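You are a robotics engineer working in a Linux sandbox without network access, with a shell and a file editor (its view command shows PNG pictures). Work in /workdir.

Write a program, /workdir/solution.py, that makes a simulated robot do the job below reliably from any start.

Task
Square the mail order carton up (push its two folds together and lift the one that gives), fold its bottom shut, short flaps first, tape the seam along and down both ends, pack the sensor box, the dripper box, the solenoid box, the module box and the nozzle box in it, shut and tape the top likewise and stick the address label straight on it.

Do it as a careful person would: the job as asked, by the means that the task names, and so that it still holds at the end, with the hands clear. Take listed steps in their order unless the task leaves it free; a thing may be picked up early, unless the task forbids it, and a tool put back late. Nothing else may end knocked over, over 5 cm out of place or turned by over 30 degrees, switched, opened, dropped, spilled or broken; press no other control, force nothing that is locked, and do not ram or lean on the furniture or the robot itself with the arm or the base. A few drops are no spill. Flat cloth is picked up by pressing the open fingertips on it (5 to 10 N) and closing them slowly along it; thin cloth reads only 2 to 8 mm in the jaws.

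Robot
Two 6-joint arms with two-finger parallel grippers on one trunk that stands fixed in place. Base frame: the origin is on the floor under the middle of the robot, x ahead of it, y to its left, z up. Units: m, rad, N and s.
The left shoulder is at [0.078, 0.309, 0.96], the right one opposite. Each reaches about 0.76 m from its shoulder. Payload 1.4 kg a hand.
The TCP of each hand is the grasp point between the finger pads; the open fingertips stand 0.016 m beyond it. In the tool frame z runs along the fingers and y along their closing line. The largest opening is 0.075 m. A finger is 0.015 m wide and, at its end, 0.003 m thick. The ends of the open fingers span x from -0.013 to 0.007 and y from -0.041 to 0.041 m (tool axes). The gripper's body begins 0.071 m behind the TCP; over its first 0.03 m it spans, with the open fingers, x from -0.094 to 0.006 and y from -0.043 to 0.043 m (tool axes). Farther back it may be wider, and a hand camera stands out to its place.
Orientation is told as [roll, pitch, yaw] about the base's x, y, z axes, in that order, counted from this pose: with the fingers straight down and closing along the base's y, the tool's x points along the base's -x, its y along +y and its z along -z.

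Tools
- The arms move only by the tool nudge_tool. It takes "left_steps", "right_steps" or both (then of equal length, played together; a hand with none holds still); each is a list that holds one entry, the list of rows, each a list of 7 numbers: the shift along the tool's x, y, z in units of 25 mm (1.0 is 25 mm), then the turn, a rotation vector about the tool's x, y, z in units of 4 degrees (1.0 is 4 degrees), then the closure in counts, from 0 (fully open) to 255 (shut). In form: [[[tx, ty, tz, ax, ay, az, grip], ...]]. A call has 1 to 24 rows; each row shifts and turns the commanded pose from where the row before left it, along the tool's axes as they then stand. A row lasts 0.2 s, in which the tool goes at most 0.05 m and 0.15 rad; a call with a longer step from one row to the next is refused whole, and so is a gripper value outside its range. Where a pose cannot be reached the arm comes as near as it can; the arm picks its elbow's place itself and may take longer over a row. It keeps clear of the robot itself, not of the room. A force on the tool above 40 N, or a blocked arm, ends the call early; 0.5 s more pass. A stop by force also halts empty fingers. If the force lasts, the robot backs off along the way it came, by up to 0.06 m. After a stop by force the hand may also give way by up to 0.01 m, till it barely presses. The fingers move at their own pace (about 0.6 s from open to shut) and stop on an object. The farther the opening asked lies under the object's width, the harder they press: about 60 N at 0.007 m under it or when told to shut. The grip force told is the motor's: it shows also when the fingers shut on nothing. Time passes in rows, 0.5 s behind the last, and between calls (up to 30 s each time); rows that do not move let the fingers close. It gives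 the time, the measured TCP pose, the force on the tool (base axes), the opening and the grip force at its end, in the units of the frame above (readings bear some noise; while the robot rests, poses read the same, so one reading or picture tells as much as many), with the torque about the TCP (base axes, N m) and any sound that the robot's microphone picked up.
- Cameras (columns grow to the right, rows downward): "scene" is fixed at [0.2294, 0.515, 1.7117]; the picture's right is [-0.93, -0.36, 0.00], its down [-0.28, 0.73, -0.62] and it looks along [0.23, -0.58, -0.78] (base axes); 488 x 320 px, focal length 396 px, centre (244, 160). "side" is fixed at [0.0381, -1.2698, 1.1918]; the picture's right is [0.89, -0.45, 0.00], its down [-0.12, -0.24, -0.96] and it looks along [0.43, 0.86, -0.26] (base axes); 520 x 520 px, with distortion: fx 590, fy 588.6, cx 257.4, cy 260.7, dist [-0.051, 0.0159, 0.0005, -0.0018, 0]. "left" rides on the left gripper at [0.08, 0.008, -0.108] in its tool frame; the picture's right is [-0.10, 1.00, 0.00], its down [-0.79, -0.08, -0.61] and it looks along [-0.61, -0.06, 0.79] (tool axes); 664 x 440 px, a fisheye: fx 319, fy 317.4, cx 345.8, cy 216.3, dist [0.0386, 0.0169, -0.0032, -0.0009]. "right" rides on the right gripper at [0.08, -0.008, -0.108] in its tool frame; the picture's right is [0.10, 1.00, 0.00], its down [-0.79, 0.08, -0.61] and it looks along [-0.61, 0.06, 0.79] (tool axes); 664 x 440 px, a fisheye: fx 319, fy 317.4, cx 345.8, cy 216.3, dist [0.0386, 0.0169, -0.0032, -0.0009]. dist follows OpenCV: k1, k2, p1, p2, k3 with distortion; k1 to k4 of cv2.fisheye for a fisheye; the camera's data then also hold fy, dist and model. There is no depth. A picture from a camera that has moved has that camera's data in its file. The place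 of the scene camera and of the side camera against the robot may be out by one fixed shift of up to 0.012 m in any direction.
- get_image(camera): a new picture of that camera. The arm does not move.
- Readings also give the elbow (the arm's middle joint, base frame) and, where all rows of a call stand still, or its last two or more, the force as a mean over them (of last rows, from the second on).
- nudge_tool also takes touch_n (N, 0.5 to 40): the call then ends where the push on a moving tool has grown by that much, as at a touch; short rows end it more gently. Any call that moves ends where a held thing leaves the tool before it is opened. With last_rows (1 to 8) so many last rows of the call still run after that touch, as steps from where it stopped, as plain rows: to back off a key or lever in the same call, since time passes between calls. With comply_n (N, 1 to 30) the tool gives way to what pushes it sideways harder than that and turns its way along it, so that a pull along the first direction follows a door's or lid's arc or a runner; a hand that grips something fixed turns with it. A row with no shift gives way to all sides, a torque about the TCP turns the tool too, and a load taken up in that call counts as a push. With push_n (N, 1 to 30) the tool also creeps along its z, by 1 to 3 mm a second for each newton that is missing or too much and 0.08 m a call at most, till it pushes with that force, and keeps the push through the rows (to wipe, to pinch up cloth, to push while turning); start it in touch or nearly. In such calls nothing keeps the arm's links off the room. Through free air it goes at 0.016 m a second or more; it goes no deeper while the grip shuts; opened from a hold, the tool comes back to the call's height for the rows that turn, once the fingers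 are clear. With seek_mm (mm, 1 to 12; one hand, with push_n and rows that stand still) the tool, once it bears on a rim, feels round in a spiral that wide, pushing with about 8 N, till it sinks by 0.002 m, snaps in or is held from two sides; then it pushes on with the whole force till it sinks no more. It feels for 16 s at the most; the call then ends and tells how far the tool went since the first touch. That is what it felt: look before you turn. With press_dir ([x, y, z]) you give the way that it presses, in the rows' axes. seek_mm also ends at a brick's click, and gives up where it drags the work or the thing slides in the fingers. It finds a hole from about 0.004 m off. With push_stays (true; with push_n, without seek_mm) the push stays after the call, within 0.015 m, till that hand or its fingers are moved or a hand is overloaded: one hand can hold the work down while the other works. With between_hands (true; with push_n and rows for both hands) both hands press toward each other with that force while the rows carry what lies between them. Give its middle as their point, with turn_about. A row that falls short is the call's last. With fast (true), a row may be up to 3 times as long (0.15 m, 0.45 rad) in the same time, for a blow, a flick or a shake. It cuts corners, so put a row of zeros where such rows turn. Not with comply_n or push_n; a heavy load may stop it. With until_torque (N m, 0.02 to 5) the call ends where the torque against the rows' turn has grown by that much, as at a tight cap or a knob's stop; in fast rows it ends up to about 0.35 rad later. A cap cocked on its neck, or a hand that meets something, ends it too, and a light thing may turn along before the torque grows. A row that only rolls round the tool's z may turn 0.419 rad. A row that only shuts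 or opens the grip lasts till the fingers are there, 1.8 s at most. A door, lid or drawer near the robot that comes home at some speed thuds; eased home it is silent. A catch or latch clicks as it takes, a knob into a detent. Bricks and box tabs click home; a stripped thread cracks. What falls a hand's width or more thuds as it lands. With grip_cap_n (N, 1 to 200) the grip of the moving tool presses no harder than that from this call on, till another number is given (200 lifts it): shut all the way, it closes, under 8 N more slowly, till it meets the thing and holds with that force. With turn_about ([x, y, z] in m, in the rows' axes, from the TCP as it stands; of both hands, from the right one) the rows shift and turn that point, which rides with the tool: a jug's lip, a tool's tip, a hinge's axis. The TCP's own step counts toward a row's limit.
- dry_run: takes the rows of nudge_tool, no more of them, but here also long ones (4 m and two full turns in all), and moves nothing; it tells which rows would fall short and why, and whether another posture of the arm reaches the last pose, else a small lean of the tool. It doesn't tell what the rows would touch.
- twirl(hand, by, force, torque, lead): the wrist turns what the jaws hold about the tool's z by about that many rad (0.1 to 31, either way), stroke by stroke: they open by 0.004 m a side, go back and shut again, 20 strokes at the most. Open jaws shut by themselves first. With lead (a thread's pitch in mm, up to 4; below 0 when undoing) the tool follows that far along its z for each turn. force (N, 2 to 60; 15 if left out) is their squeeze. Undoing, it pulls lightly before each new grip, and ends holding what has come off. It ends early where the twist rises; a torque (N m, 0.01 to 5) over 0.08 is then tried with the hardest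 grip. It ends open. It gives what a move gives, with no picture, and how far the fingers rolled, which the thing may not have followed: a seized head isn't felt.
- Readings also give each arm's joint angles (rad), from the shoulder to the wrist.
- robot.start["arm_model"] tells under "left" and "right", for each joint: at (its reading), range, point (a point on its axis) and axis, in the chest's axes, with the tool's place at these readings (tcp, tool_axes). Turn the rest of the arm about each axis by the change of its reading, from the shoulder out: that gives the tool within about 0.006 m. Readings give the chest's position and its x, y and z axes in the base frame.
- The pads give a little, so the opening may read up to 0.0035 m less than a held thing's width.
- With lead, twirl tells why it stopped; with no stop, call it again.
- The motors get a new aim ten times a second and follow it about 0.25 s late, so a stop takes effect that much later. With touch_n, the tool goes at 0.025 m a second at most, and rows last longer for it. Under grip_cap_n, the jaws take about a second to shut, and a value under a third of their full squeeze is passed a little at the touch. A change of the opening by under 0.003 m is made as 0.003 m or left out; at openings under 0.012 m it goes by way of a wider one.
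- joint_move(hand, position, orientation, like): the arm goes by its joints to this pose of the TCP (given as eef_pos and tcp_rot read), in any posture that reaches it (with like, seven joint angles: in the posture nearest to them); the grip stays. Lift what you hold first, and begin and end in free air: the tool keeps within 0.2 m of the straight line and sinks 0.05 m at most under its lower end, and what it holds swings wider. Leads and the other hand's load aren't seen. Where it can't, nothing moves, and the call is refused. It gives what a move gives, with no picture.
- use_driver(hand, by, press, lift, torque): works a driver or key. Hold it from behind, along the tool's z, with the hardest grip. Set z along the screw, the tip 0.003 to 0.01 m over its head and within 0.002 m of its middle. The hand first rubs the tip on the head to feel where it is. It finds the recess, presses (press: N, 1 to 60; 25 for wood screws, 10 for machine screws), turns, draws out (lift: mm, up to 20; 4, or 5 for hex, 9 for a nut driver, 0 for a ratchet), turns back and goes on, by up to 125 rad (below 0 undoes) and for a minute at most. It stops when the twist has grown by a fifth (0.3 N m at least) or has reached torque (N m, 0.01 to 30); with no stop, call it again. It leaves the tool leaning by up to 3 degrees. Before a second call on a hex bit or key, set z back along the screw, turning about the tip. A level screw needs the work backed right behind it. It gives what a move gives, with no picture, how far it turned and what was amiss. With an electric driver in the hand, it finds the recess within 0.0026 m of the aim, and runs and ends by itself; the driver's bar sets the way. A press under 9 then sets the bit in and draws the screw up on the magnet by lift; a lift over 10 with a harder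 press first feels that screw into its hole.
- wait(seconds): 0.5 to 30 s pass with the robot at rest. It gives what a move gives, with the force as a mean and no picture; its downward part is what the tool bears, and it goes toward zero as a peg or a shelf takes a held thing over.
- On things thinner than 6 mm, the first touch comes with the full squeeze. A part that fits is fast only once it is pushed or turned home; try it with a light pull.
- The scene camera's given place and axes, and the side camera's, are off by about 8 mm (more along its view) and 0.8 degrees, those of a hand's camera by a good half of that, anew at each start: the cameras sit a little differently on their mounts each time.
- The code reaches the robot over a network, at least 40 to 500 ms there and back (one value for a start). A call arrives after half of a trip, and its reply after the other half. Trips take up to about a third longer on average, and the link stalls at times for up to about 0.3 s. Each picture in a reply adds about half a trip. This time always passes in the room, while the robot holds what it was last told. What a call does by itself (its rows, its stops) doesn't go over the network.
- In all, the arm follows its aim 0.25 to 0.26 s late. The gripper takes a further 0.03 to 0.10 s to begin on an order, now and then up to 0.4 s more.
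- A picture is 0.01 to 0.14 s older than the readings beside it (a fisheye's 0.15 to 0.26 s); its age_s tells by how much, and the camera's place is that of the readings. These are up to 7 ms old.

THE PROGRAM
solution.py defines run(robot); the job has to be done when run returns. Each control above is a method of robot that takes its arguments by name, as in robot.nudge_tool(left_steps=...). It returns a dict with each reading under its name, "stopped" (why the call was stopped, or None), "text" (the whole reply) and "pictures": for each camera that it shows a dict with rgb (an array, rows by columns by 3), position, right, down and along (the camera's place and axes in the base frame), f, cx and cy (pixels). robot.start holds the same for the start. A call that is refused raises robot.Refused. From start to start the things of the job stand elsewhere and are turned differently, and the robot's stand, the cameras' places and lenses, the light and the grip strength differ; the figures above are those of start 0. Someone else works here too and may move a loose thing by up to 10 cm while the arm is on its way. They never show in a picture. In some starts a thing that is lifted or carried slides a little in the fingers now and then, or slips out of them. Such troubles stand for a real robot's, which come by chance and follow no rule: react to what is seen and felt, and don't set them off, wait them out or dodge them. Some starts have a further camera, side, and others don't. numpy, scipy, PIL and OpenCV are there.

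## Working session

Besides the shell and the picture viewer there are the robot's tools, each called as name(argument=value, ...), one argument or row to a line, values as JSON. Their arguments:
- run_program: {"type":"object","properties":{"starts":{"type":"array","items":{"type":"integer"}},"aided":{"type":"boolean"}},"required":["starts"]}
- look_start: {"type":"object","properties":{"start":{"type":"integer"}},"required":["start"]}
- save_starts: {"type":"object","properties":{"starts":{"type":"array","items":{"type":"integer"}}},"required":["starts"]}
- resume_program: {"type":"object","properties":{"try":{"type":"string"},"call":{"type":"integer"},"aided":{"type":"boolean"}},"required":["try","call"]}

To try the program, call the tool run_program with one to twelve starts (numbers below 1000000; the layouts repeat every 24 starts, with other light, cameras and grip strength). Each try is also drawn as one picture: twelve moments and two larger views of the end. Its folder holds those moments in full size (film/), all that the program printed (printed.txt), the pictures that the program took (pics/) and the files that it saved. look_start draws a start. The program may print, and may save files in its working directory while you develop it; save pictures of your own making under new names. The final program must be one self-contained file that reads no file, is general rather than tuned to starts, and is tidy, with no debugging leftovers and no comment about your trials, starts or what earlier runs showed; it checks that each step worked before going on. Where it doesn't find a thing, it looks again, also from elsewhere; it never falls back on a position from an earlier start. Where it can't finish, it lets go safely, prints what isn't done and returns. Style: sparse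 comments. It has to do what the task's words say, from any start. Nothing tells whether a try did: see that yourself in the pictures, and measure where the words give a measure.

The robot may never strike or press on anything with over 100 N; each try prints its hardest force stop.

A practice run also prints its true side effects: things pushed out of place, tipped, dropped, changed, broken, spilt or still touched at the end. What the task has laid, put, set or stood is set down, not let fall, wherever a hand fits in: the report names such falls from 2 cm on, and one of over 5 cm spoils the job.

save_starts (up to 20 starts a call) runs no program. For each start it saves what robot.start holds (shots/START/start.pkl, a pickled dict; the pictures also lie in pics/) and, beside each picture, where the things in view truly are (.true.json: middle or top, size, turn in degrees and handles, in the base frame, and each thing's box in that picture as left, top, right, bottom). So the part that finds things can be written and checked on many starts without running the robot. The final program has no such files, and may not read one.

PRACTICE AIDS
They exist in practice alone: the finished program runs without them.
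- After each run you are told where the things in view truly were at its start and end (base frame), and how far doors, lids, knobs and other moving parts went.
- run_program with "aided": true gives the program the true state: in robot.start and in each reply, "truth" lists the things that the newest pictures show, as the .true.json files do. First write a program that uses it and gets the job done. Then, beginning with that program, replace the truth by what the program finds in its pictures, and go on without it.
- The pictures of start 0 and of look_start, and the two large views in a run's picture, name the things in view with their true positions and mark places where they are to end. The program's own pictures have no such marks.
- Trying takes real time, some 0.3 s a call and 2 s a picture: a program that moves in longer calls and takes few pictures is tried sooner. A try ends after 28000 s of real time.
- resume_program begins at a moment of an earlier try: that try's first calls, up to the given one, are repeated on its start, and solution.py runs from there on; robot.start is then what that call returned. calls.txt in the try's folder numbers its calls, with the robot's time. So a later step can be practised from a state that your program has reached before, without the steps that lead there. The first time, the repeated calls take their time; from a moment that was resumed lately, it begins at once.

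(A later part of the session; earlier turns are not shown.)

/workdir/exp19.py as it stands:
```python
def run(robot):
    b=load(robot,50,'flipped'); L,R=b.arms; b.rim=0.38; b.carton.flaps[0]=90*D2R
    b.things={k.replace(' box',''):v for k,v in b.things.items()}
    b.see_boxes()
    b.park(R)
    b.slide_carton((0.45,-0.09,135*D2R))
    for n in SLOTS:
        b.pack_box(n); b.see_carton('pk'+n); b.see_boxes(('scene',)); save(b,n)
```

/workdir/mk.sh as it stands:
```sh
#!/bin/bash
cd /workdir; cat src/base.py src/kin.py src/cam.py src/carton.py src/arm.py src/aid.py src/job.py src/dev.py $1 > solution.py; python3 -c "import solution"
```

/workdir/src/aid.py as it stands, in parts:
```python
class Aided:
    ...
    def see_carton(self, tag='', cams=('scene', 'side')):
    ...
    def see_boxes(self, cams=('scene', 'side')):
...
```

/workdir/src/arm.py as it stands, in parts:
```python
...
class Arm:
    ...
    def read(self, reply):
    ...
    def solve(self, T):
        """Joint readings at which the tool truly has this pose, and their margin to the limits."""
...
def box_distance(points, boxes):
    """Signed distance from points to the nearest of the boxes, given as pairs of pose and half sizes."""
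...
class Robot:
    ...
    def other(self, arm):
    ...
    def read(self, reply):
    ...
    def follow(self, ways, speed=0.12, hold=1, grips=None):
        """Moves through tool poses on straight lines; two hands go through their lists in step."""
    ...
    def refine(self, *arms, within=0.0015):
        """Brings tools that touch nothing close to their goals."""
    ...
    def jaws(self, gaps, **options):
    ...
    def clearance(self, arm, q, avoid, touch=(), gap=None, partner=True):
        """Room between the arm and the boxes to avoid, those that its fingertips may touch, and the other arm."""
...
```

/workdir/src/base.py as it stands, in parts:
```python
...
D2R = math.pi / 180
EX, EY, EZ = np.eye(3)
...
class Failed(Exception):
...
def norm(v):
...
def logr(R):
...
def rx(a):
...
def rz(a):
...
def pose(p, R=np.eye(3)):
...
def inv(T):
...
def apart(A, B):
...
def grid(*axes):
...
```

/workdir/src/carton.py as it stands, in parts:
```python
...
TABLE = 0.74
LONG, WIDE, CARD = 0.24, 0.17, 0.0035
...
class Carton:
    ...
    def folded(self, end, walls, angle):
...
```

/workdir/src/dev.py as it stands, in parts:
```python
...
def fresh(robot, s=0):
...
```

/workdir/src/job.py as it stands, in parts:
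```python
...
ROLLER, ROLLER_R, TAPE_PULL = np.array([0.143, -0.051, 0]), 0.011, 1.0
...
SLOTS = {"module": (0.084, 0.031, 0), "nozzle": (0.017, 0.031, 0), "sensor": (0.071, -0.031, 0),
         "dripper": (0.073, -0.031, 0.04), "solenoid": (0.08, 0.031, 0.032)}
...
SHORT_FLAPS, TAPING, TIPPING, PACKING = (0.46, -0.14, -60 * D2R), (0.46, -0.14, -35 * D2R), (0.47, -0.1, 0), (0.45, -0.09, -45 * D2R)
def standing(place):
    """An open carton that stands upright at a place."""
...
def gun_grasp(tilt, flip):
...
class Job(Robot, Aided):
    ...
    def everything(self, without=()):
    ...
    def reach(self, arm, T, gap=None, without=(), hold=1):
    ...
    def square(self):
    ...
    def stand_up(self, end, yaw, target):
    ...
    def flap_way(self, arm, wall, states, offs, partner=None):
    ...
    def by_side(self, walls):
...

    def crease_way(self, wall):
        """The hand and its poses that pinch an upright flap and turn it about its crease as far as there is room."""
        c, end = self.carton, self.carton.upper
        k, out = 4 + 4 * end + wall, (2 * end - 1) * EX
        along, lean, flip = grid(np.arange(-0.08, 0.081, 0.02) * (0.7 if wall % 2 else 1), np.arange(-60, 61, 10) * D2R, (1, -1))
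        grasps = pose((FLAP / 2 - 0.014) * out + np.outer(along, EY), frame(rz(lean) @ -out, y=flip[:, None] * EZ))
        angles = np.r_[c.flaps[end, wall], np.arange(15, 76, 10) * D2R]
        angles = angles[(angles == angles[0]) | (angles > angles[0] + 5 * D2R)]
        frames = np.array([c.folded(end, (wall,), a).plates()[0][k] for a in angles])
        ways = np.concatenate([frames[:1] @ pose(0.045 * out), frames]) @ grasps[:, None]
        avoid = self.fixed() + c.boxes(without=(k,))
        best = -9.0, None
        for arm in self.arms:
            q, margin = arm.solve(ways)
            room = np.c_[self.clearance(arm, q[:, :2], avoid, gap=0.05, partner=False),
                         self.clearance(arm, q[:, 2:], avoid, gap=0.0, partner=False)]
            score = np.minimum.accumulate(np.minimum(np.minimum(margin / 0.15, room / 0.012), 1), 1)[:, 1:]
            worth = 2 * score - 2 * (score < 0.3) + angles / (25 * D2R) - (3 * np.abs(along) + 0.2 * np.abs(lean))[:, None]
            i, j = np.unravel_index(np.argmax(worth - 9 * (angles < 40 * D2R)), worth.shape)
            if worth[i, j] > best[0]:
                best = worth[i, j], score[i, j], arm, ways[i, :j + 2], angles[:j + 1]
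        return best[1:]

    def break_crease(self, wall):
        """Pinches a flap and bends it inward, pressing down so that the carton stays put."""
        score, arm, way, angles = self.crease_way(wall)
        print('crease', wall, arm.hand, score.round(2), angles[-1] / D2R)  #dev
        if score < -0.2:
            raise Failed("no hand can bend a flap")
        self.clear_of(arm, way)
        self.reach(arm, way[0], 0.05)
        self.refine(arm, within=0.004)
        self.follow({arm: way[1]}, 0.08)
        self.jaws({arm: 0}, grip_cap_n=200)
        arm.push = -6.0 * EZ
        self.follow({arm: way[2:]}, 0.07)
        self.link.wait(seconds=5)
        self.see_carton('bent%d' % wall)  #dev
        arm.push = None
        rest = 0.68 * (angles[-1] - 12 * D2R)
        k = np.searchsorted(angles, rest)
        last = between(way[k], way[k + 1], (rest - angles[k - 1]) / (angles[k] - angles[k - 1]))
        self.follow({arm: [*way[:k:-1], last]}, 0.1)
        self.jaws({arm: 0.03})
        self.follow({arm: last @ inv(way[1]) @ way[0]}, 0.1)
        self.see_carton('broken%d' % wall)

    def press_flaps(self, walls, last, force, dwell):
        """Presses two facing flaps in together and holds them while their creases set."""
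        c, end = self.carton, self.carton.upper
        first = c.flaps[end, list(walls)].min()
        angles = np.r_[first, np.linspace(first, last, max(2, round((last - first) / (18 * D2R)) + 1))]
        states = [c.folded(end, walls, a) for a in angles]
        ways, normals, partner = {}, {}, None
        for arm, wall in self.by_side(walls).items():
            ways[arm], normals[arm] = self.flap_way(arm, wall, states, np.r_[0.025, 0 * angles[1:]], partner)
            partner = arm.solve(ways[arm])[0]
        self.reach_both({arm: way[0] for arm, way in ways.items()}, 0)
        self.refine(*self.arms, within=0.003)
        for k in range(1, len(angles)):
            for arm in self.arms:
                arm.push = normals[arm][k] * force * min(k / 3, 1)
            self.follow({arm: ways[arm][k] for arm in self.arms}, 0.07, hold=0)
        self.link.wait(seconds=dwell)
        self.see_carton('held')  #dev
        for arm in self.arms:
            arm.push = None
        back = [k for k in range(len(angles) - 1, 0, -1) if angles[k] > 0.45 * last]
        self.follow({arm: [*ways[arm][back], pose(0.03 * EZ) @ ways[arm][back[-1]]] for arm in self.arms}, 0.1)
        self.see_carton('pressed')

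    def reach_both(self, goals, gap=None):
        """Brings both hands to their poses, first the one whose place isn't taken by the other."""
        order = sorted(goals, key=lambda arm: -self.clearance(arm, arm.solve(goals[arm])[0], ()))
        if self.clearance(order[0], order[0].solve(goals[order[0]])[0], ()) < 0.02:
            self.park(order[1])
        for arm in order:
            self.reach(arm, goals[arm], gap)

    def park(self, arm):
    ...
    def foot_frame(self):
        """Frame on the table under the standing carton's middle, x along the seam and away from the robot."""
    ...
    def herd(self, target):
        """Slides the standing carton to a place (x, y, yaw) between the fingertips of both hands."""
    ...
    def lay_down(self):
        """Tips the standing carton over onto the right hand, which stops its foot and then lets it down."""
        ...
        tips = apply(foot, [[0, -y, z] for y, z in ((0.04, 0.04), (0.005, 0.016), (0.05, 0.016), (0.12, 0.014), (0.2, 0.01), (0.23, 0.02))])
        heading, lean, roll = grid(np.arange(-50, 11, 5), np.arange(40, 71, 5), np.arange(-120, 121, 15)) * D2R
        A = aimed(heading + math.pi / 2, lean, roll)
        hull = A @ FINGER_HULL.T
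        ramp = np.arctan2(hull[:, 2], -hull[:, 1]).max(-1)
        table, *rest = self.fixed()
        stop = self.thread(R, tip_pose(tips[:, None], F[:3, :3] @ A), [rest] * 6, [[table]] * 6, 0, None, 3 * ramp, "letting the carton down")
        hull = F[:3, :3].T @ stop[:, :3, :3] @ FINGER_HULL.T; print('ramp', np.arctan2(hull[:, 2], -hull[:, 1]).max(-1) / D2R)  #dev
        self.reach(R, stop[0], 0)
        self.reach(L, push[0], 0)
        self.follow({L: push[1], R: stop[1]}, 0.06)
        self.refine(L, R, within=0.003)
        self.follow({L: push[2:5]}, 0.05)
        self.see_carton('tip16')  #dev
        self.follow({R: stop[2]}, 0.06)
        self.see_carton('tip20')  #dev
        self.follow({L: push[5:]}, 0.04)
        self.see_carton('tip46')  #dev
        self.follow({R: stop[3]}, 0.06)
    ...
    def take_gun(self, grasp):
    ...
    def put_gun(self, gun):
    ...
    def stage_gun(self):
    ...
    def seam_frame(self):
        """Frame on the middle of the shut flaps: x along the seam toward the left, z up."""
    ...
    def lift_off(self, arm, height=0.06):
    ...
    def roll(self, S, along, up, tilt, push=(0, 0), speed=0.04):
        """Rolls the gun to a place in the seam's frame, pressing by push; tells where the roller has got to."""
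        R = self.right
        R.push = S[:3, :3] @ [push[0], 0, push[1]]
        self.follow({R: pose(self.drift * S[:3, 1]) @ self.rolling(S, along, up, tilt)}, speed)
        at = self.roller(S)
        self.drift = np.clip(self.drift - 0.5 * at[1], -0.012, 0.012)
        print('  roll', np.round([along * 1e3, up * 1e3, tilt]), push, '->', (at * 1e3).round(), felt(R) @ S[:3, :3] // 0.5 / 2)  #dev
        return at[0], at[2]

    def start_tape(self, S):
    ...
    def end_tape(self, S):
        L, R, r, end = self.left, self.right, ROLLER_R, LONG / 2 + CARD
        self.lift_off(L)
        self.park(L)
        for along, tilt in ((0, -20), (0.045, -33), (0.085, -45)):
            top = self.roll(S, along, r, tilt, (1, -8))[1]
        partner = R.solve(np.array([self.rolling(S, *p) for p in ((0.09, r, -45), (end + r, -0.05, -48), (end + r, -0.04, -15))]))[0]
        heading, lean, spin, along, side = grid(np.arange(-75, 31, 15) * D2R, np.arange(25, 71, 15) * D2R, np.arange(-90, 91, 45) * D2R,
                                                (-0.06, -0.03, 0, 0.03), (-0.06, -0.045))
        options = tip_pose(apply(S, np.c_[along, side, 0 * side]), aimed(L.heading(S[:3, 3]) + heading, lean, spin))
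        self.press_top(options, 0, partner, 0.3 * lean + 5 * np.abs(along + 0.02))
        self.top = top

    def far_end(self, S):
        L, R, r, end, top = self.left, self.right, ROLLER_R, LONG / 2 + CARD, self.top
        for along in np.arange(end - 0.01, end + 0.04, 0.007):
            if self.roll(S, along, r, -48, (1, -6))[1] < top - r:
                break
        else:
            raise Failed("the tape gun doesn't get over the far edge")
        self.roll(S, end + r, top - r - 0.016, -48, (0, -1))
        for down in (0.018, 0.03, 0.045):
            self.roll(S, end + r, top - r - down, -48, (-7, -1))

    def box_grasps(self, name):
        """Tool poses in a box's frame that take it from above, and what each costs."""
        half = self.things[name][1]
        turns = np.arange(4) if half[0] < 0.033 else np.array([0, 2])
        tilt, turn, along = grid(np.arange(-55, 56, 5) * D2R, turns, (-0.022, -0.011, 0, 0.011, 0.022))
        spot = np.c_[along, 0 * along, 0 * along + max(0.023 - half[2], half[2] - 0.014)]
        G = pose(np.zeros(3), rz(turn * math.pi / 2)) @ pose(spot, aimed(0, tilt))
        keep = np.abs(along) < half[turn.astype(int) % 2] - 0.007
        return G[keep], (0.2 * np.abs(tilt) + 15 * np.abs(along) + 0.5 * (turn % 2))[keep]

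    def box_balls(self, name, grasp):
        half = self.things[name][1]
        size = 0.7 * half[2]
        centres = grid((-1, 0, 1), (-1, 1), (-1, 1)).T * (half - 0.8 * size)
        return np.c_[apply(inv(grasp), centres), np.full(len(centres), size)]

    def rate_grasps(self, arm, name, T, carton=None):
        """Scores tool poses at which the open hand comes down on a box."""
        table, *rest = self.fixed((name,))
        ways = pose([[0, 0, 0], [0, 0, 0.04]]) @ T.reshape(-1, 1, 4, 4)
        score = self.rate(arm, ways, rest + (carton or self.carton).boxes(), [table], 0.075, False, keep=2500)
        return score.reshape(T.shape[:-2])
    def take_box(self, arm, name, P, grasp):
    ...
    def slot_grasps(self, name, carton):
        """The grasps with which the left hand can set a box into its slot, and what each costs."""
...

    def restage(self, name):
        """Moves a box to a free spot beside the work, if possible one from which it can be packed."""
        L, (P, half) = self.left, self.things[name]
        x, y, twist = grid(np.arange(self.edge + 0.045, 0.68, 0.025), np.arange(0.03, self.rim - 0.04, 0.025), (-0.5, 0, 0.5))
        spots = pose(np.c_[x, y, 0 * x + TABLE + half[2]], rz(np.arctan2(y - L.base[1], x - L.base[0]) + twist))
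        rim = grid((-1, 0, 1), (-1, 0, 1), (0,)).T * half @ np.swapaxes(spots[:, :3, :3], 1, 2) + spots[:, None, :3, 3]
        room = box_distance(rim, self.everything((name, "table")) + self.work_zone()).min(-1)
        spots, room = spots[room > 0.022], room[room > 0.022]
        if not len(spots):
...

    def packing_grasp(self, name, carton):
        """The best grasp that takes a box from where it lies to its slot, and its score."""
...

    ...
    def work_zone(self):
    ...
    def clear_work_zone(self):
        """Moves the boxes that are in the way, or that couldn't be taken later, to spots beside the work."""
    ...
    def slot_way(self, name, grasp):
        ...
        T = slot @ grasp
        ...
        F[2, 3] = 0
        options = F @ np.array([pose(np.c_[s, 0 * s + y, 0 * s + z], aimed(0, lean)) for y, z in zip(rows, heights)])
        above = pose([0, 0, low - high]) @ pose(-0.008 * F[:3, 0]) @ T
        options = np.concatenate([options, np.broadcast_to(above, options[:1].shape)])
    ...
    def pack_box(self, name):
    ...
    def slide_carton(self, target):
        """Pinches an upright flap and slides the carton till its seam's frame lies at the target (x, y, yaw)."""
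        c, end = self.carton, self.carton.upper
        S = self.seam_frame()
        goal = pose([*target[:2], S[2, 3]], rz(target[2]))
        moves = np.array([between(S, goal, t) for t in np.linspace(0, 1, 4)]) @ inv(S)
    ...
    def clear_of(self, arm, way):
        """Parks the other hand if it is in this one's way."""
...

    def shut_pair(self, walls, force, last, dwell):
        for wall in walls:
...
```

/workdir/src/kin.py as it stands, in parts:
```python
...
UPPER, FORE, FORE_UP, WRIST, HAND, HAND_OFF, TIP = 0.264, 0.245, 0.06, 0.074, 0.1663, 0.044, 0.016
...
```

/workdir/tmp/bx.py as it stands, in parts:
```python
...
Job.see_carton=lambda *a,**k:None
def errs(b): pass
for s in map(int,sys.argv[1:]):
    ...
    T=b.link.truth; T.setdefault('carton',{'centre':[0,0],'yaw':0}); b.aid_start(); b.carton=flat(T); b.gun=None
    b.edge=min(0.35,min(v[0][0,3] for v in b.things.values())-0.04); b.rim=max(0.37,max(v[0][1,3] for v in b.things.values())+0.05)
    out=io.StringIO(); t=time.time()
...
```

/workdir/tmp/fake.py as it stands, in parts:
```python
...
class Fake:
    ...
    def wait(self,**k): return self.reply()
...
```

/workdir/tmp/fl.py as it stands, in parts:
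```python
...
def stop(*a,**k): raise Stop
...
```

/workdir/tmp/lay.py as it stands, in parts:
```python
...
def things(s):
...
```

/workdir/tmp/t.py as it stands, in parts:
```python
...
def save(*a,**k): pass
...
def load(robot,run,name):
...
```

```bash
cd /workdir && for f in exp13.py exp14.py exp15.py exp16.py; do echo "## $f"; cat $f; done; ls runs/046_start0; cat runs/046_start0/printed.txt | tail -30; cat last.sh
```

```text
## exp13.py
def run(robot):
    b=fresh(robot); L,R=b.arms; c=b.carton
    p=apply(c.T,[-0.02,-0.09,0.0125])
    for name,A in (('tip',aimed(0,0.3)),('xplus',aimed(0,0.75)),('yside',aimed(0,0.75,1.57))):
        p=apply(c.T,[-0.03,-0.09,0.0125])
        b.reach(R,tip_pose(p+[0,0,0.04],A),0)
        b.follow({R:tip_pose(p,A)},0.05); R.push=-8*EZ; b.settle(R)
        for d in (0.03,0):
            b.follow({R:tip_pose(p+[0,-d,0],A)},0.04); b.see_carton(name,('side',))
        R.push=None; b.follow({R:tip_pose(p+[0,0,0.04],A)})
    q=apply(c.T,[-0.03,0.06,0.009]); A=aimed(-0.7,0.6)
    b.reach(L,tip_pose(q+[0,0,0.04],A),0); b.follow({L:tip_pose(q,A)},0.05); L.push=-25*EZ; b.settle(L)
    for name,A in (('tip',aimed(0,0.3)),('xplus',aimed(0,0.75)),('yside',aimed(-0.2,0.75,1.57))):
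        p=apply(c.T,[0,-0.11,0.0125])
        b.reach(R,tip_pose(p+[0,0,0.03],A),0)
        for h,f in ((0.03,0),(0,10)):
            b.follow({R:tip_pose(p+[0,0,h],A)},0.05); R.push=-f*EZ; b.settle(R); out=[]
            for d in (0.03,-0.03,0.03,-0.03):
                b.follow({R:tip_pose(p+[d,0,h],A)},0.04); out.append(np.r_[R.force,(R.T-R.goal)[0,3]*1e3])
            print(name,f,np.round(out,1).tolist())
        R.push=None; b.follow({R:tip_pose(p+[0,0,0.04],A)})
    b.see_carton('end',('side',))
## exp14.py
def run(robot):
    b=load(robot,23,'sq'); L,R=b.arms; b.shown='l'
    b.stand_up(0.45,(0.475,-0.15)); save(b,'up')
## exp15.py
def run(robot):
    b=load(robot,33,'pre'); L,R=b.arms
    S=b.seam_frame(); s=S[:3,0]; E=LONG/2+CARD; r=ROLLER_R
    g=lambda *a: b.rolling(S,*a); shot=lambda t,c=(): gunshot(b,t,S,c)
    for beta,F in ((-10,3),(-10,5),(-10,7),(5,3),(5,5)):
        R.push=None
        b.follow({R:g(-E-r-0.012,-0.04,beta)},0.08); b.refine(R,within=0.003)
        b.follow({R:g(-E-r+0.002,-0.04,beta)},0.04,hold=0)
        R.push=F*s; b.settle(R,hold=2)
        b.follow({R:g(-E-r+0.002,-0.012,beta)},0.03,hold=1); shot('w%d_%d'%(beta,F),('side',))
    R.push=None
    b.follow({R:[g(-E-r,0.02,0),g(-E+0.025,0.02,0),g(-E+0.025,r,0)]},0.03,hold=1); shot('top')
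    for k,F in enumerate((1,2,3,4)):
        R.push=-F*EZ
        b.follow({R:g(-E+0.05+0.025*k,r,0)},0.03,hold=1); shot('t%d'%F)
    shot('z',('side','scene'))
## exp16.py
def run(robot):
    b=load(robot,41,'long'); L,R=b.arms
    b.break_crease(2); assert b.carton.flaps[0,2]>15*D2R
    b.press_flaps((0,2),88*D2R,6.5,5); save(b,'long')
    b.park(L); b.stage_gun(); b.take_gun(gun_grasp(0.1,-1)); b.see_carton('gun'); save(b,'gun')
calls.txt
ck_taped.pkl
e0.png
e1.png
film
film.png
pics
printed.txt
solution.py
taped_scene.png
taped_side.png
   [226] heard: snap
  roll [134. -48. -40.] (-5, 0) -> [134.  -5. -44.] [-6.5 -2.  -2. ]
  roll [164. -45. -40.] (0, 0) -> [161.  -2. -56.] [3.5 5.5 5.5]
  roll [175.   0. -40.] (0, 0) -> [172.  -5.   5.] [0.5 1.  0. ]
  roll [154.  50. -40.] (0, 0) -> [154.  -1.  55.] [0.  0.5 0. ]
few parts seen
checkpoint taped call 240
#!/bin/bash
ls -d /workdir/runs/*/ | sort | tail -${1:-1}
```

```bash
cd /workdir && for r in 040 041 043 045 046; do echo "## $r"; sed -n '/^def run/,$p' runs/${r}_start0/solution.py; done; grep -v '^   \[' runs/045_start0/printed.txt | tail -32 | cut -c1-150
```

```text
## 040
def run(robot):
    b=load(robot,26,'sq'); L,R=b.arms
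    b.shift_box(L,'dripper box',pose([0.44,0.32,TABLE+0.0175],rz(np.arange(12)*math.pi/6)))
    b.stand_up(28*D2R,(0.455,-0.12)); save(b,'up')
    b.shut_pair((1,3),5,150,6); save(b,'short')
    assert b.link.t==0 or b.carton.flaps[0,[1,3]].min()>80*D2R
    b.slide_carton((0.46,-0.10,140*D2R)); save(b,'slid')
    b.shut_pair((0,2),6.5,90,4); save(b,'long')
    b.park(L); b.stage_gun(); b.take_gun(gun_grasp(0.1,-1)); b.see_carton('gun'); save(b,'gun')
## 041
def run(robot):
    b=load(robot,40,'up'); L,R=b.arms
    b.slide_carton((0.46,-0.14,120*D2R))
    for w in (1,3):
        b.break_crease(w); assert b.carton.flaps[0,w]>15*D2R
    save(b,'bent')
    b.press_flaps((1,3),128*D2R,5,6); save(b,'short')
    assert b.carton.flaps[0,[1,3]].min()>60*D2R
    b.slide_carton((0.46,-0.14,145*D2R)); save(b,'slid')
    b.break_crease(0); save(b,'long')
## 043
def run(robot):
    b=load(robot,41,'long'); L,R=b.arms
    b.break_crease(2); assert b.carton.flaps[0,2]>15*D2R
    b.press_flaps((0,2),88*D2R,6.5,5); save(b,'long')
    b.park(L); b.stage_gun(); b.take_gun(gun_grasp(0.1,-1)); b.see_carton('gun'); save(b,'gun')
## 045
def run(robot):
    b=load(robot,43,'gun'); L,R=b.arms
    S=b.seam_frame(); r,end=ROLLER_R,LONG/2+CARD
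    b.start_tape(S); pics(b,'half',('scene','side','right')); save(b,'half')
    b.end_tape(S); pics(b,'held',('scene','side')); b.S=S; save(b,'held')
    b.far_end(S); pics(b,'down',('scene','side')); save(b,'down')
## 046
def run(robot):
    b=load(robot,45,'down'); L,R=b.arms
    S=b.S; r,end=ROLLER_R,LONG/2+CARD
    for tilt in (-40,-32,-24,-16,-8):
        b.roll(S,end+r+max(0,0.025*math.sin((tilt+64)*D2R)-r),-0.048,tilt,(-5,0))
        if 'snap' in b.link.last['text']: break
    b.roll(S,end+r+0.03,-0.045,tilt)
    b.roll(S,end+r+0.04,0.0,tilt)
    b.roll(S,end+r+0.02,0.05,tilt)
    R.push=None; R.point=TIP*EZ
    b.lift_off(L); b.park(L)
    b.put_gun(pose([0.5,-0.58,GUN_HIGH],rz(30*D2R))); b.see_carton('taped'); save(b,'taped')
    peek(b,R,apply(S,[-end,0,-0.03]),apply(S,[-0.6,0.8,0.5])-S[:3,3],0.25,'e0')
    b.park(R)
    peek(b,L,apply(S,[end,0,-0.03]),apply(S,[0.9,-0.5,0.6])-S[:3,3],0.2,'e1')
hold 1.0 0.036 [-0.894  0.599 -0.175 -1.327 -0.246 -0.16 ]
  roll [-134.  -40.  -10.] (0, 0) -> [-139.    3.  -38.] [-0.5 -1.  -1. ]
  roll [-134.  -40.  -10.] (7, 0) -> [-130.   -1.  -40.] [ 6.  -0.5 -1. ]
  roll [-134.  -12.  -10.] (7, 1) -> [-131.   -0.  -11.] [ 6.5 -0.5  0. ]
  roll [-131.   -2.  -10.] (5, 1) -> [-129.    0.    4.] [ 4.5 -1.  -0.5]
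  roll [-131.    3.  -10.] (5, 1) -> [-120.   -3.   11.] [ 4.   0.  -0.5]
  roll [-131.    8.  -10.] (5, 1) -> [-94.  -1.  14.] [ 2.  -0.5 -2. ]
  roll [-98.  11. -10.] (1, -8) -> [-85.   5.  15.] [  0.  -2. -10.]
  roll [-69.  11. -10.] (1, -8) -> [-65.   2.  15.] [ 0.5 -1.  -9. ]
  roll [-40.  11. -10.] (1, -8) -> [-39.   1.  14.] [  0.5  -1.5 -10. ]
checkpoint half call 204
  roll [  0.  11. -20.] (1, -8) -> [ 7.  1. 14.] [ -0.5  -2.5 -11. ]
  roll [ 45.  11. -33.] (1, -8) -> [54.  1. 12.] [ -1.   -2.5 -10.5]
  roll [ 85.  11. -45.] (1, -8) -> [91. -0. 11.] [-1. -2. -9.]
hold 1.0 0.041 [-0.519  0.759 -0.366 -1.233  0.647 -0.177]
checkpoint held call 217
  roll [114.  11. -48.] (1, -6) -> [114.  -7.   9.] [ 2.5  2.  -4.5]
  roll [121.  11. -48.] (1, -6) -> [137.  12. -13.] [-1.5 -1.5 -4.5]
  roll [134. -16. -48.] (0, -1) -> [137.  -2. -32.] [2.5 3.5 3.5]
  roll [134. -18. -48.] (-7, -1) -> [133.   2. -21.] [-7.  -0.5 -0.5]
  roll [134. -30. -48.] (-7, -1) -> [133.   3. -43.] [-7.  -0.5  0. ]
  roll [134. -45. -48.] (-7, -1) -> [133.   1. -55.] [-5.5  1.   1. ]
checkpoint down call 225
```

```bash
cd /workdir && python3 - <<'E'
s=open('src/job.py').read()
def sub(old,new,n=1):
    global s
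    assert old in s, old
    s=s.replace(old,new) if n==0 else s.replace(old,new,n)
sub('''    def crease_way(self, wall):
        """The hand''','''    def crease_way(self, wall, holder=None):
        """The hand''')
sub('''        for arm in self.arms:
            q, margin = arm.solve(ways)
            room = np.c_[self.clearance(arm, q[:, :2], avoid, gap=0.05, partner=False),
                         self.clearance(arm, q[:, 2:], avoid, gap=0.0, partner=False)]''','''        for arm in self.arms if holder is None else [self.other(holder)]:
            q, margin = arm.solve(ways)
            room = np.c_[self.clearance(arm, q[:, :2], avoid, gap=0.05, partner=holder is not None),
                         self.clearance(arm, q[:, 2:], avoid, gap=0.0, partner=holder is not None)]''')
sub("        best = -9.0, None\n","        best = -np.inf, None\n")
sub('''    def break_crease(self, wall):''','''    def break_crease(self, wall, holder=None):''')
sub("self.crease_way(wall)\n","self.crease_way(wall, holder)\n")
sub('''            raise Failed("no hand can bend a flap")
        self.clear_of(arm, way)''','''            raise Failed("no hand can bend a flap")
        if holder is None:
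            self.clear_of(arm, way)''')
sub('''        self.see_carton('broken%d' % wall)''','''        self.carton.flaps[self.carton.upper, wall] = rest
        self.see_carton('broken%d' % wall)''')
a=s.index('    def press_flaps('); b=s.index('    def reach_both(')
s=s[:a]+'''    def press_flaps(self, walls, lasts, force):
        """Presses two facing flaps in together, the left one first in lasts; gives the hands' ways back."""
        c, end, walls = self.carton, self.carton.upper, self.by_side(walls)
        first = c.flaps[end, list(walls.values())].min()
        steps = np.linspace(first, max(lasts), max(2, round((max(lasts) - first) / (18 * D2R)) + 1))
        angles = np.minimum(np.r_[first, steps][:, None], lasts)
        states = [c.folded(end, walls.values(), a) for a in angles]
        ways, normals, partner = {}, {}, None
        for arm, wall in walls.items():
            ways[arm], normals[arm] = self.flap_way(arm, wall, states, np.r_[0.025, 0 * steps], partner)
            partner = arm.solve(ways[arm])[0]
        self.reach_both({arm: way[0] for arm, way in ways.items()}, 0)
        self.refine(*self.arms, within=0.003)
        for k in range(1, len(angles)):
            for arm in self.arms:
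                arm.push = normals[arm][k] * force * min(k / 3, 1)
            self.follow({arm: ways[arm][k] for arm in self.arms}, 0.07, hold=0)
        self.link.wait(seconds=6)
        self.carton = states[-1]
        self.see_carton('held')  #dev
        return {arm: ways[arm][angles[:, i] > 0.45 * lasts[i]][::-1] for i, arm in enumerate(self.arms)}

    def let_go(self, ways):
        for arm in ways:
            arm.push = None
        self.follow({arm: [*way, pose(0.03 * EZ) @ way[-1]] for arm, way in ways.items()}, 0.1)

    def fold_bottom(self):
        self.slide_carton(SHORT_FLAPS)
        for wall in (1, 3):
            self.break_crease(wall)
        self.let_go(self.press_flaps((1, 3), np.full(2, 132 * D2R), 5))
        self.carton.flaps[0, [1, 3]] = 85 * D2R
        self.see_carton('short')
        self.slide_carton(TAPING)
        self.break_crease(0)
        self.shut_long_flaps()

    def shut_long_flaps(self):
        end = self.carton.upper
        for wall in (0, 2):
            if self.carton.flaps[end, wall] < 15 * D2R:
                self.break_crease(wall)
        self.let_go(self.press_flaps((0, 2), np.full(2, 88 * D2R), 6.5))
        self.carton.flaps[end] = np.array([53, 88, 53, 88]) * D2R
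        self.see_carton('long')

    def fold_top(self):
        L, R = self.arms
        for wall in (1, 3):
            self.break_crease(wall)
        ways = self.press_flaps((1, 3), np.array([135, 86]) * D2R, 5)
        self.let_go({L: ways[L]})
        self.carton.flaps[1, self.by_side((1, 3))[L]] = 85 * D2R
        self.see_carton('short')
        self.break_crease(max((0, 2), key=lambda wall: self.crease_way(wall, R)[0]), R)
        self.let_go({R: ways[R]})
        self.see_carton('latched')
        self.slide_carton(TAPING)
        self.shut_long_flaps()

'''+s[b:]
sub('''        """Pinches an upright flap and slides the carton till its seam's frame lies at the target (x, y, yaw)."""
        c, end = self.carton, self.carton.upper
        S = self.seam_frame()
        goal = pose([*target[:2], S[2, 3]], rz(target[2]))''','''        """Pinches an upright flap and slides the carton to a place (x, y, yaw)."""
        c, end = self.carton, self.carton.upper
        S, goal = self.foot_frame(), pose([*target[:2], TABLE], rz(target[2]))
        if np.all(np.array(apart(S, goal)) < [0.012, 0.06]):
            return''')
a=s.index('    def shut_pair(')
s=s[:a]
sub('''        self.top = top

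    def far_end(self, S):
        L, R, r, end, top = self.left, self.right, ROLLER_R, LONG / 2 + CARD, self.top
''','')
sub('''            self.roll(S, end + r, top - r - down, -48, (-7, -1))
''','''            self.roll(S, end + r, top - r - down, -48, (-7, -1))
        for tilt in (-40, -32, -24, -16, -8):
            self.roll(S, end + max(r, 0.025 * math.sin((tilt + 64) * D2R)), -0.048, tilt, (-5, 0))
            if "snap" in self.link.last["text"]:
                break
        for along, up in ((0.03, -0.045), (0.04, 0), (0.02, 0.05)):
            self.roll(S, end + r + along, up, tilt)
        R.push, R.point = None, TIP * EZ
        self.lift_off(L)

    def tape(self):
        spot = self.gun
        self.park(self.left)
        self.take_gun(gun_grasp(0.1, -1))
        self.see_carton('gun')
        S = self.seam_frame()
        self.start_tape(S)
        self.end_tape(S)
        self.park(self.left)
        self.put_gun(spot)
        self.carton.flaps[self.carton.upper] = math.pi / 2
        self.see_carton('taped')
''')
sub("above = pose([0, 0, low - high]) @ pose(-0.008 * F[:3, 0]) @ T","above = pose([0, 0, low - high] + 0.25 * (0.055 - along) * F[:3, 0]) @ T")
open('src/job.py','w').write(s)
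E
cat > tmp/top.py <<'E'
exec(open('/workdir/tmp/fake.py').read())
os.chdir('/workdir/tmp'); import io,contextlib
Job.see_carton=lambda *a,**k:None
for x,y,a in [(0.45,-0.09,-45),(0.46,-0.14,-45),(0.46,-0.14,-35),(0.46,-0.14,-55),(0.44,-0.12,-50),(0.48,-0.14,-45)]:
    f=Fake(); b=load(f,50,'flipped'); L,R=b.arms
    for arm in b.arms: f.q[arm.hand]=arm.q_cmd.copy(); f.gap[arm.hand]=arm.gap
    b.things={k:v for k,v in b.things.items() if 'box' not in k}; b.carton=standing((x,y,a*D2R))
    out=io.StringIO()
    with contextlib.redirect_stdout(out):
        try:
            b.fold_top(); b.link.last={'text':'snap'}; b.tape()
        except Failed as e: print('FAIL',e)
    print(x,y,a,' | '.join(l for l in out.getvalue().split('\n') if l and 'roll' not in l))
E
./mk.sh exp19.py; python3 tmp/top.py | cut -c1-700
```

```text
0.45 -0.09 -45 crease 1 right 1.0 45.0 | crease 3 right 0.92 55.0 | crease 0 left 1.0 45.0 | slide left 0.8603736598404537 | crease 2 right 1.0 65.0 | hold 1.0 0.032 [-0.914  0.721 -0.136 -1.319 -0.176 -0.166] | FAIL the tape gun has slipped off the top
0.46 -0.14 -45 crease 1 right 1.0 45.0 | crease 3 right 0.92 55.0 | crease 0 left 1.0 45.0 | slide left 0.825467074800567 | crease 2 right 1.0 65.0 | hold 1.0 0.032 [-0.914  0.721 -0.136 -1.319 -0.176 -0.166] | FAIL the tape gun has slipped off the top
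0.46 -0.14 -35 crease 1 right 1.0 45.0 | crease 3 right 1.0 45.0 | crease 0 left 1.0 45.0 | crease 2 right 1.0 65.0 | hold 1.0 0.032 [-0.914  0.721 -0.136 -1.319 -0.176 -0.166] | FAIL the tape gun has slipped off the top
0.46 -0.14 -55 crease 1 right 0.9 55.0 | crease 3 right 1.0 55.0 | crease 0 left 1.0 45.0 | slide left 0.825467074800567 | crease 2 right 1.0 65.0 | hold 1.0 0.032 [-0.914  0.721 -0.136 -1.319 -0.176 -0.166] | FAIL the tape gun has slipped off the top
0.44 -0.12 -50 crease 1 right 1.0 45.0 | crease 3 right 1.0 55.0 | crease 0 left 1.0 45.0 | slide left 0.8603736598404537 | crease 2 right 1.0 65.0 | hold 1.0 0.032 [-0.914  0.721 -0.136 -1.319 -0.176 -0.166] | FAIL the tape gun has slipped off the top
0.48 -0.14 -45 crease 1 right 1.0 45.0 | crease 3 right 1.0 45.0 | crease 0 left 1.0 45.0 | slide left 0.825467074800567 | crease 2 right 1.0 65.0 | hold 1.0 0.032 [-0.914  0.721 -0.136 -1.319 -0.176 -0.166] | FAIL the tape gun has slipped off the top
```

```bash
cd /workdir && python3 - <<'E'
s=open('src/job.py').read()
s=s.replace('''        L, R = self.arms
        for wall in (1, 3):
            self.break_crease(wall)
        ways''','''        L, R = self.arms
        self.slide_carton(TAPING)
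        for wall in (1, 3):
            self.break_crease(wall)
        ways''').replace('''        self.see_carton('latched')
        self.slide_carton(TAPING)
''','''        self.see_carton('latched')
''')
s=s.replace("print('  roll',","if getattr(self, 'verbose', 0): print('  roll',")
open('src/job.py','w').write(s)
E
cat > exp20.py <<'E'
def run(robot):
    b=fresh(robot); L,R=b.arms
    b.clear_work_zone(); b.see_boxes(); save(b,'clear')
    b.square(); b.stand_up(0,28*D2R,(0.455,-0.12)); save(b,'up')
    b.fold_bottom(); assert b.carton.flaps[0].min()>40*D2R; save(b,'long')
    b.park(L); b.stage_gun(); b.tape(); save(b,'taped')
    b.herd(TIPPING); b.lay_down(); b.stand_up(1,PACKING[2]-math.pi/2,PACKING[:2]); b.park(R); b.see_boxes(); save(b,'flipped')
    for n in SLOTS:
        b.pack_box(n); b.see_carton('pk'+n); b.see_boxes(('scene',)); save(b,n)
    b.fold_top(); save(b,'top')
E
./mk.sh exp20.py
```

```text
(no output)
```

run_program(
  starts=[0],
  aided=true,
)

```text
start 0: the program crashed; ended at 60 s after 33 calls; force stops 0; side effects: none; picture: runs/051_start0/film.png
truly, at the start (base frame, m): mail order carton middle [0.53, -0.195, 0.742], turned -90.0 degrees; sensor box middle [0.725, -0.097, 0.76], turned -152.0 degrees; mail order carton inside top [0.485, -0.195, 0.828], turned -90.0 degrees; dripper box middle [0.408, 0.034, 0.757], turned 169.0 degrees; solenoid box middle [0.668, 0.163, 0.76], turned 23.0 degrees; module box middle [0.424, 0.176, 0.756], turned -95.0 degrees; nozzle box middle [0.62, -0.018, 0.755], turned 13.0 degrees; address label middle [0.705, 0.045, 0.815], turned -90.0 degrees; mail order carton front bottom flap middle [0.436, -0.195, 0.742], turned to 0.0 degrees (shut 90.0, open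 0.0); mail order carton left bottom flap middle [0.44, -0.16, 0.749], turned to 0.0 degrees (shut 90.0, open 0.0); mail order carton back bottom flap middle [0.436, -0.365, 0.752], turned to 0.0 degrees (shut 90.0, open 0.0); mail order carton left wall middle [0.53, -0.16, 0.749], turned to 2.0 degrees (shut 90.0, open 0.0); mail order carton right bottom flap middle [0.44, -0.4, 0.745], turned to -0.0 degrees (shut 90.0, open 0.0); mail order carton back wall middle [0.53, -0.365, 0.752], turned to 178.0 degrees (shut 90.0, open 0.0); mail order carton right wall middle [0.53, -0.4, 0.745], turned to 2.0 degrees (shut 90.0, open 0.0); mail order carton left top flap middle [0.62, -0.16, 0.749], turned to 0.0 degrees (shut 90.0, open 0.0)
truly, at the end (base frame, m): mail order carton middle [0.53, -0.195, 0.742], turned -90.0 degrees; sensor box middle [0.725, -0.097, 0.76], turned -152.0 degrees; mail order carton inside top [0.485, -0.195, 0.828], turned -90.0 degrees; dripper box middle [0.516, 0.305, 0.757], turned -150.0 degrees; solenoid box middle [0.395, 0.332, 0.76], turned 28.0 degrees; module box middle [0.424, 0.176, 0.756], turned -95.0 degrees; nozzle box middle [0.537, 0.131, 0.755], turned 9.0 degrees; address label middle [0.705, 0.045, 0.815], turned -90.0 degrees; label feeder middle [0.731, 0.045, 0.777], turned -90.0 degrees; mail order carton left wall middle [0.53, -0.16, 0.749], turned to 2.0 degrees (shut 90.0, open 0.0); mail order carton left top flap middle [0.62, -0.16, 0.749], turned to 0.0 degrees (shut 90.0, open 0.0); mail order carton left bottom flap middle [0.44, -0.16, 0.749], turned to 0.0 degrees (shut 90.0, open 0.0); mail order carton front top flap middle [0.624, -0.195, 0.742], turned to 0.0 degrees (shut 90.0, open 0.0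); mail order carton front bottom flap middle [0.436, -0.195, 0.742], turned to 0.0 degrees (shut 90.0, open 0.0)
truly, parts that move: mail order carton front bottom flap turns from 90 (shut) to 0 (open) degrees: 0 at the start, 0 to 0 on the way, 0 at the end; mail order carton left bottom flap turns from 90 (shut) to 0 (open) degrees: 0 at the start, 0 to 0 on the way, 0 at the end; mail order carton back bottom flap turns from 90 (shut) to 0 (open) degrees: 0 at the start, 0 to 0 on the way, 0 at the end; mail order carton left wall turns from 90 (shut) to 0 (open) degrees: 2 at the start, 2 to 2 on the way, 2 at the end; mail order carton right bottom flap turns from 90 (shut) to 0 (open) degrees: -0 at the start, -0 to -0 on the way, -0 at the end; mail order carton back wall turns from 90 (shut) to 0 (open) degrees: 178 at the start, 178 to 178 on the way, 178 at the end; mail order carton right wall turns from 90 (shut) to 0 (open) degrees: 2 at the start, 2 to 2 on the way, 2 at the end; mail order carton left top flap turns from 90 (shut) to 0 (open) degrees: 0 at the start, 0 to 0 on the way, 0 at the end
restage solenoid left 1.0 [0.39 0.33] [ 0. 20.]
took solenoid 0.0725 [-1.7 -0.5 -4.2]
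restage dripper left 1.0 [0.515 0.305] [0. 0.]
took dripper 0.0471 [-1.2  0.1 -3.6]
restage nozzle right 1.0 [0.54 0.13] [0. 0.]
took nozzle 0.039 [-1.4 -0.4 -3.9]
restage sensor right -11.19 [0.59 0.23] [0. 0.]
    no hand can take the sensor
restage sensor right -11.19 [0.59 0.23] [0. 0.]
    no hand can take the sensor
restage sensor right -11.19 [0.59 0.23] [0. 0.]
    no hand can take the sensor
checkpoint clear call 33
ramp 67.78557080977265 50.0 50.0 45.0
Traceback (most recent call last):
  File "solution.py", line 1527, in run
    b.square(); b.stand_up(0,28*D2R,(0.455,-0.12)); save(b,'up')
    ~~~~~~~~^^
  File "solution.py", line 815, in square
    self.reach(L, pin[0], 0)
    ~~~~~~~~~~^^^^^^^^^^^^^^
  File "solution.py", line 785, in reach
    return self.go(arm, T, self.everything(without), gap, hold=hold)
           ~~~~~~~^^^^^^^^^^^^^^^^^^^^^^^^^^^^^^^^^^^^^^^^^^^^^^^^^^
  File "solution.py", line 689, in go
    path = np.array([arm.q] + self.route(arm, end, avoid, arm.gap))
                              ~~~~~~~~~~^^^^^^^^^^^^^^^^^^^^^^^^^^
  File "solution.py", line 684, in route
    raise Failed("the %s arm finds no free way" % arm.hand)
<run_path>.Failed: the left arm finds no free way
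```

```bash
cd /workdir && python3 - <<'E'
s=open('src/job.py').read()
def sub(old,new,n=1):
    global s
    assert old in s, old
    s=s.replace(old,new) if n==0 else s.replace(old,new,n)
sub('''        self.reach(L, pin[0], 0)
        self.reach(R, arc[0], 0)
''','''        self.reach_both({L: pin[0], R: arc[0]}, 0)
''')
sub('''        self.reach(R, stop[0], 0)
        self.reach(L, push[0], 0)
''','''        self.reach_both({L: push[0], R: stop[0]}, 0)
''')
a=s.index('    def restage('); b=s.index('    def packing_grasp(')
s=s[:a]+'''    def free_spots(self, name):
        """Places on the table for a box, and what each is worth: most where it is out of the way and ready to be packed."""
        L, half = self.left, self.things[name][1]
        x, y, twist = grid(np.arange(self.edge + 0.045, 0.68, 0.025), np.arange(-0.1, self.rim - 0.04, 0.025), (-0.5, 0, 0.5))
        spots = pose(np.c_[x, y, 0 * x + TABLE + half[2]], rz(np.arctan2(y - L.base[1], x - L.base[0]) + twist))
        rim = grid((-1, 0, 1), (-1, 0, 1), (0,)).T * half @ np.swapaxes(spots[:, :3, :3], 1, 2) + spots[:, None, :3, 3]
        room = box_distance(rim, self.everything((name, "table"))).min(-1)
        aside = box_distance(rim, self.work_zone()).min(-1) > 0.02
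        keep = (room > 0.022) & (norm(spots[:, :3, 3] - self.things[name][0][:3, 3]) > 0.02)
        if not keep.any():
            raise Failed("there is no free spot for the %s box" % name)
        spots, packing = spots[keep], standing(PACKING)
        G, cost = self.slot_grasps(name, packing)
        ready = self.rate_grasps(L, name, spots[:, None] @ G[np.argsort(cost)[:4]], packing).max(1)
        worth = np.maximum(ready, -1) + (2 * aside + 8 * np.minimum(room, 0.045) + 0.5 * y)[keep]
        worth -= 8 * np.maximum(norm(spots[:, :2, 3] - L.base[:2]) - 0.55, 0)
        return np.vstack([spots, spots @ pose(np.zeros(3), rz(math.pi))]), np.tile(worth, 2)

    def restage(self, name):
        """Moves a box to a better spot; a hand that can't stand square to it takes it askew."""
        P, half = self.things[name]
        spots, worth = self.free_spots(name)
        G, cost = self.box_grasps(name)
        twist, side = grid((0, -0.35, 0.35), (0, -0.2, 0.2, -0.38, 0.38))
        askew = P @ pose(np.outer(0.02 * np.abs(side), EZ), rz(twist) @ rx(side))
        cost = cost + np.outer(2.5 * np.abs(twist) + 4 * np.abs(side), 1 + 9 * (np.abs(G[:, 1, 1]) < 0.5))
        plans = []
        for arm in self.arms:
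            picks = self.rate_grasps(arm, name, askew[:, None] @ G)
            totals = 2 * picks - cost
            some = np.argsort(-totals.max(0))[:20]
            skew = totals.argmax(0)[some]
            best = np.argsort(30 * np.maximum(norm(spots[:, :2, 3] - arm.base[:2]) - 0.62, 0) - worth)[:120]
            score = np.minimum(self.rate_grasps(arm, name, spots[best, None] @ G[some]), picks[skew, some])
            total = score + totals[skew, some] + worth[best, None] - 9 * (score < 0)
            i, j = np.unravel_index(total.argmax(), total.shape)
            plans.append((total[i, j], score[i, j], arm, askew[skew[j]], G[some[j]]))
        _, score, arm, taken, grasp = max(plans, key=lambda plan: plan[0])
        print('restage', name, arm.hand, score.round(2), (logr((inv(P) @ taken)[:3, :3]) / D2R).round()[::2])  #dev
        if score < -0.3:
            raise Failed("no hand can take the %s box" % name)
        self.take_box(arm, name, taken, grasp)
        if arm.gap > 2 * half[int(abs(grasp[1, 1]) > 0.5)] + 0.002:
            grasp = inv(P) @ taken @ grasp
        score = self.rate_grasps(arm, name, spots @ grasp)
        spot = spots[np.argmax(score + worth - 9 * (score < 0))]
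        print('   to', spot[:2, 3])  #dev
        self.reach(arm, pose(0.04 * EZ) @ spot @ grasp, without=(name,))
        self.refine(arm, within=0.004)
        self.follow({arm: pose(-0.002 * EZ) @ spot @ grasp}, 0.05)
        self.jaws({arm: 0.075})
        arm.held, self.things[name] = None, (spot, half)
        self.follow({arm: pose(0.05 * EZ) @ arm.goal}, 0.1)
        self.see_boxes(('scene',))

'''+s[b:]
open('src/job.py','w').write(s)
E
sed -i 's/^def errs(b): pass/def errs(b): pass\nJob.see_boxes=lambda *a:None/' tmp/bx.py
sed -i 's/b.edge=min(0.35,/b.edge=min(0.345,/; s/b.rim=max(0.37/b.rim=max(0.38/' tmp/bx.py
./mk.sh exp20.py; (python3 tmp/bx.py 0 1 2 3 4 5 6 7 8 9 10 11 > tmp/o1 2>&1 & python3 tmp/bx.py 12 13 14 15 16 17 18 19 20 21 22 23 > tmp/o2 2>&1; wait); cat tmp/o1 tmp/o2 | sed 's/ *to \[[^]]*\] |//g; s/\[-\?0\. *-\?0\.\]//g; s/  */ /g' | cut -c1-300
```

```text
0 3s solenoid L1.0 [-22. 0.] | dripper L1.0 | nozzle R1.0 | sensor R0.38 | sensor L1.0 | LEFT [] | tight reaching into the carton L0.19 | tight reaching into the carton L0.27
1 3s nozzle L1.0 [-22. -0.] | dripper L1.0 | solenoid L1.0 | LEFT [] | pack module 0.92 | tight reaching into the carton L0.18 | tight reaching into the carton L0.27 | pack sensor 0.35
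2 2s dripper L1.0 | nozzle R0.38 [-22. -20.] | LEFT [] | tight reaching into the carton L0.17 | tight reaching into the carton L0.27
3 2s sensor L1.0 [ 0. 20.] | module L1.0 | LEFT [] | pack nozzle 0.14 | tight reaching into the carton L0.27
4 3s nozzle L1.0 | solenoid L1.0 | dripper L1.0 | sensor R1.0 | LEFT [] | tight reaching into the carton L0.27
5 2s sensor L0.07 [-22. -20.] | dripper L1.0 | LEFT [] | pack module 0.83 | tight reaching into the carton L0.17 | tight reaching into the carton L0.27
6 2s dripper L1.0 | module L1.0 | LEFT [] | tight reaching into the carton L0.27 | tight reaching into the carton L0.15 | pack solenoid 0.77
7 2s solenoid L1.0 | dripper L1.0 | LEFT [] | pack nozzle 0.57 | tight reaching into the carton L0.27
8 2s nozzle L1.0 | sensor L1.0 [ 0. -20.] | dripper L1.0 | LEFT [] | tight reaching into the carton L0.27 | pack solenoid 0.82
9 2s solenoid L1.0 | module L1.0 | LEFT [] | pack module 0.93 | tight reaching into the carton L0.27 | pack sensor 0.66 | tight reaching into the carton L0.14
10 2s nozzle L1.0 | dripper L1.0 | LEFT [] | tight reaching into the carton L0.18 | tight reaching into the carton L0.27 | pack sensor 0.87 | tight reaching into the carton L0.15
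11 1s module L1.0 | LEFT [] | tight reaching into the carton L0.27
12 1s sensor L1.0 [-11. 0.] | LEFT [] | pack module 0.93 | tight reaching into the carton L0.27 | pack sensor 0.97
13 2s dripper L1.0 | module R1.0 | LEFT [] | tight reaching into the carton L0.17 | tight reaching into the carton L0.27 | pack solenoid 0.67
14 3s nozzle L0.11 [-22. 0.] | dripper R0.97 | module L1.0 | sensor L1.0 | LEFT [] | tight reaching into the carton L0.27
15 1s dripper L1.0 | LEFT [] | pack nozzle 0.38 | tight reaching into the carton L0.27
16 1s module L1.0 | dripper L0.92 [22. -0.] | LEFT [] | tight reaching into the carton L0.27
17 3s nozzle L1.0 | module L1.0 | solenoid L1.0 | LEFT [] | tight reaching into the carton L0.18 | tight reaching into the carton L0.27
18 1s dripper L1.0 | LEFT [] | pack nozzle 0.38 | tight reaching into the carton L0.27
19 2s module L1.0 | dripper L1.0 | LEFT [] | tight reaching into the carton L0.27 | pack sensor 0.79 | tight reaching into the carton L-0.03
20 2s nozzle L1.0 | dripper L1.0 | LEFT [] | pack module 0.54 | tight reaching into the carton L0.19 | tight reaching into the carton L0.27 | pack sensor 0.3 | tight reaching into the carton L0.14
21 2s dripper L0.97 | sensor L1.0 | module L1.0 | LEFT [] | tight reaching into the carton L0.17 | tight reaching into the carton L0.27 | pack solenoid 0.81
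22 3s sensor L1.0 | dripper L1.0 | nozzle L1.0 | module R1.0 | LEFT [] | tight reaching into the carton L0.27 | tight reaching into the carton L0.15
23 2s dripper L1.0 | sensor L1.0 [11. 0.] | LEFT [] | pack module 0.27 | tight reaching into the carton L0.17 | pack nozzle 0.7 | tight reaching into the carton L0.27
```

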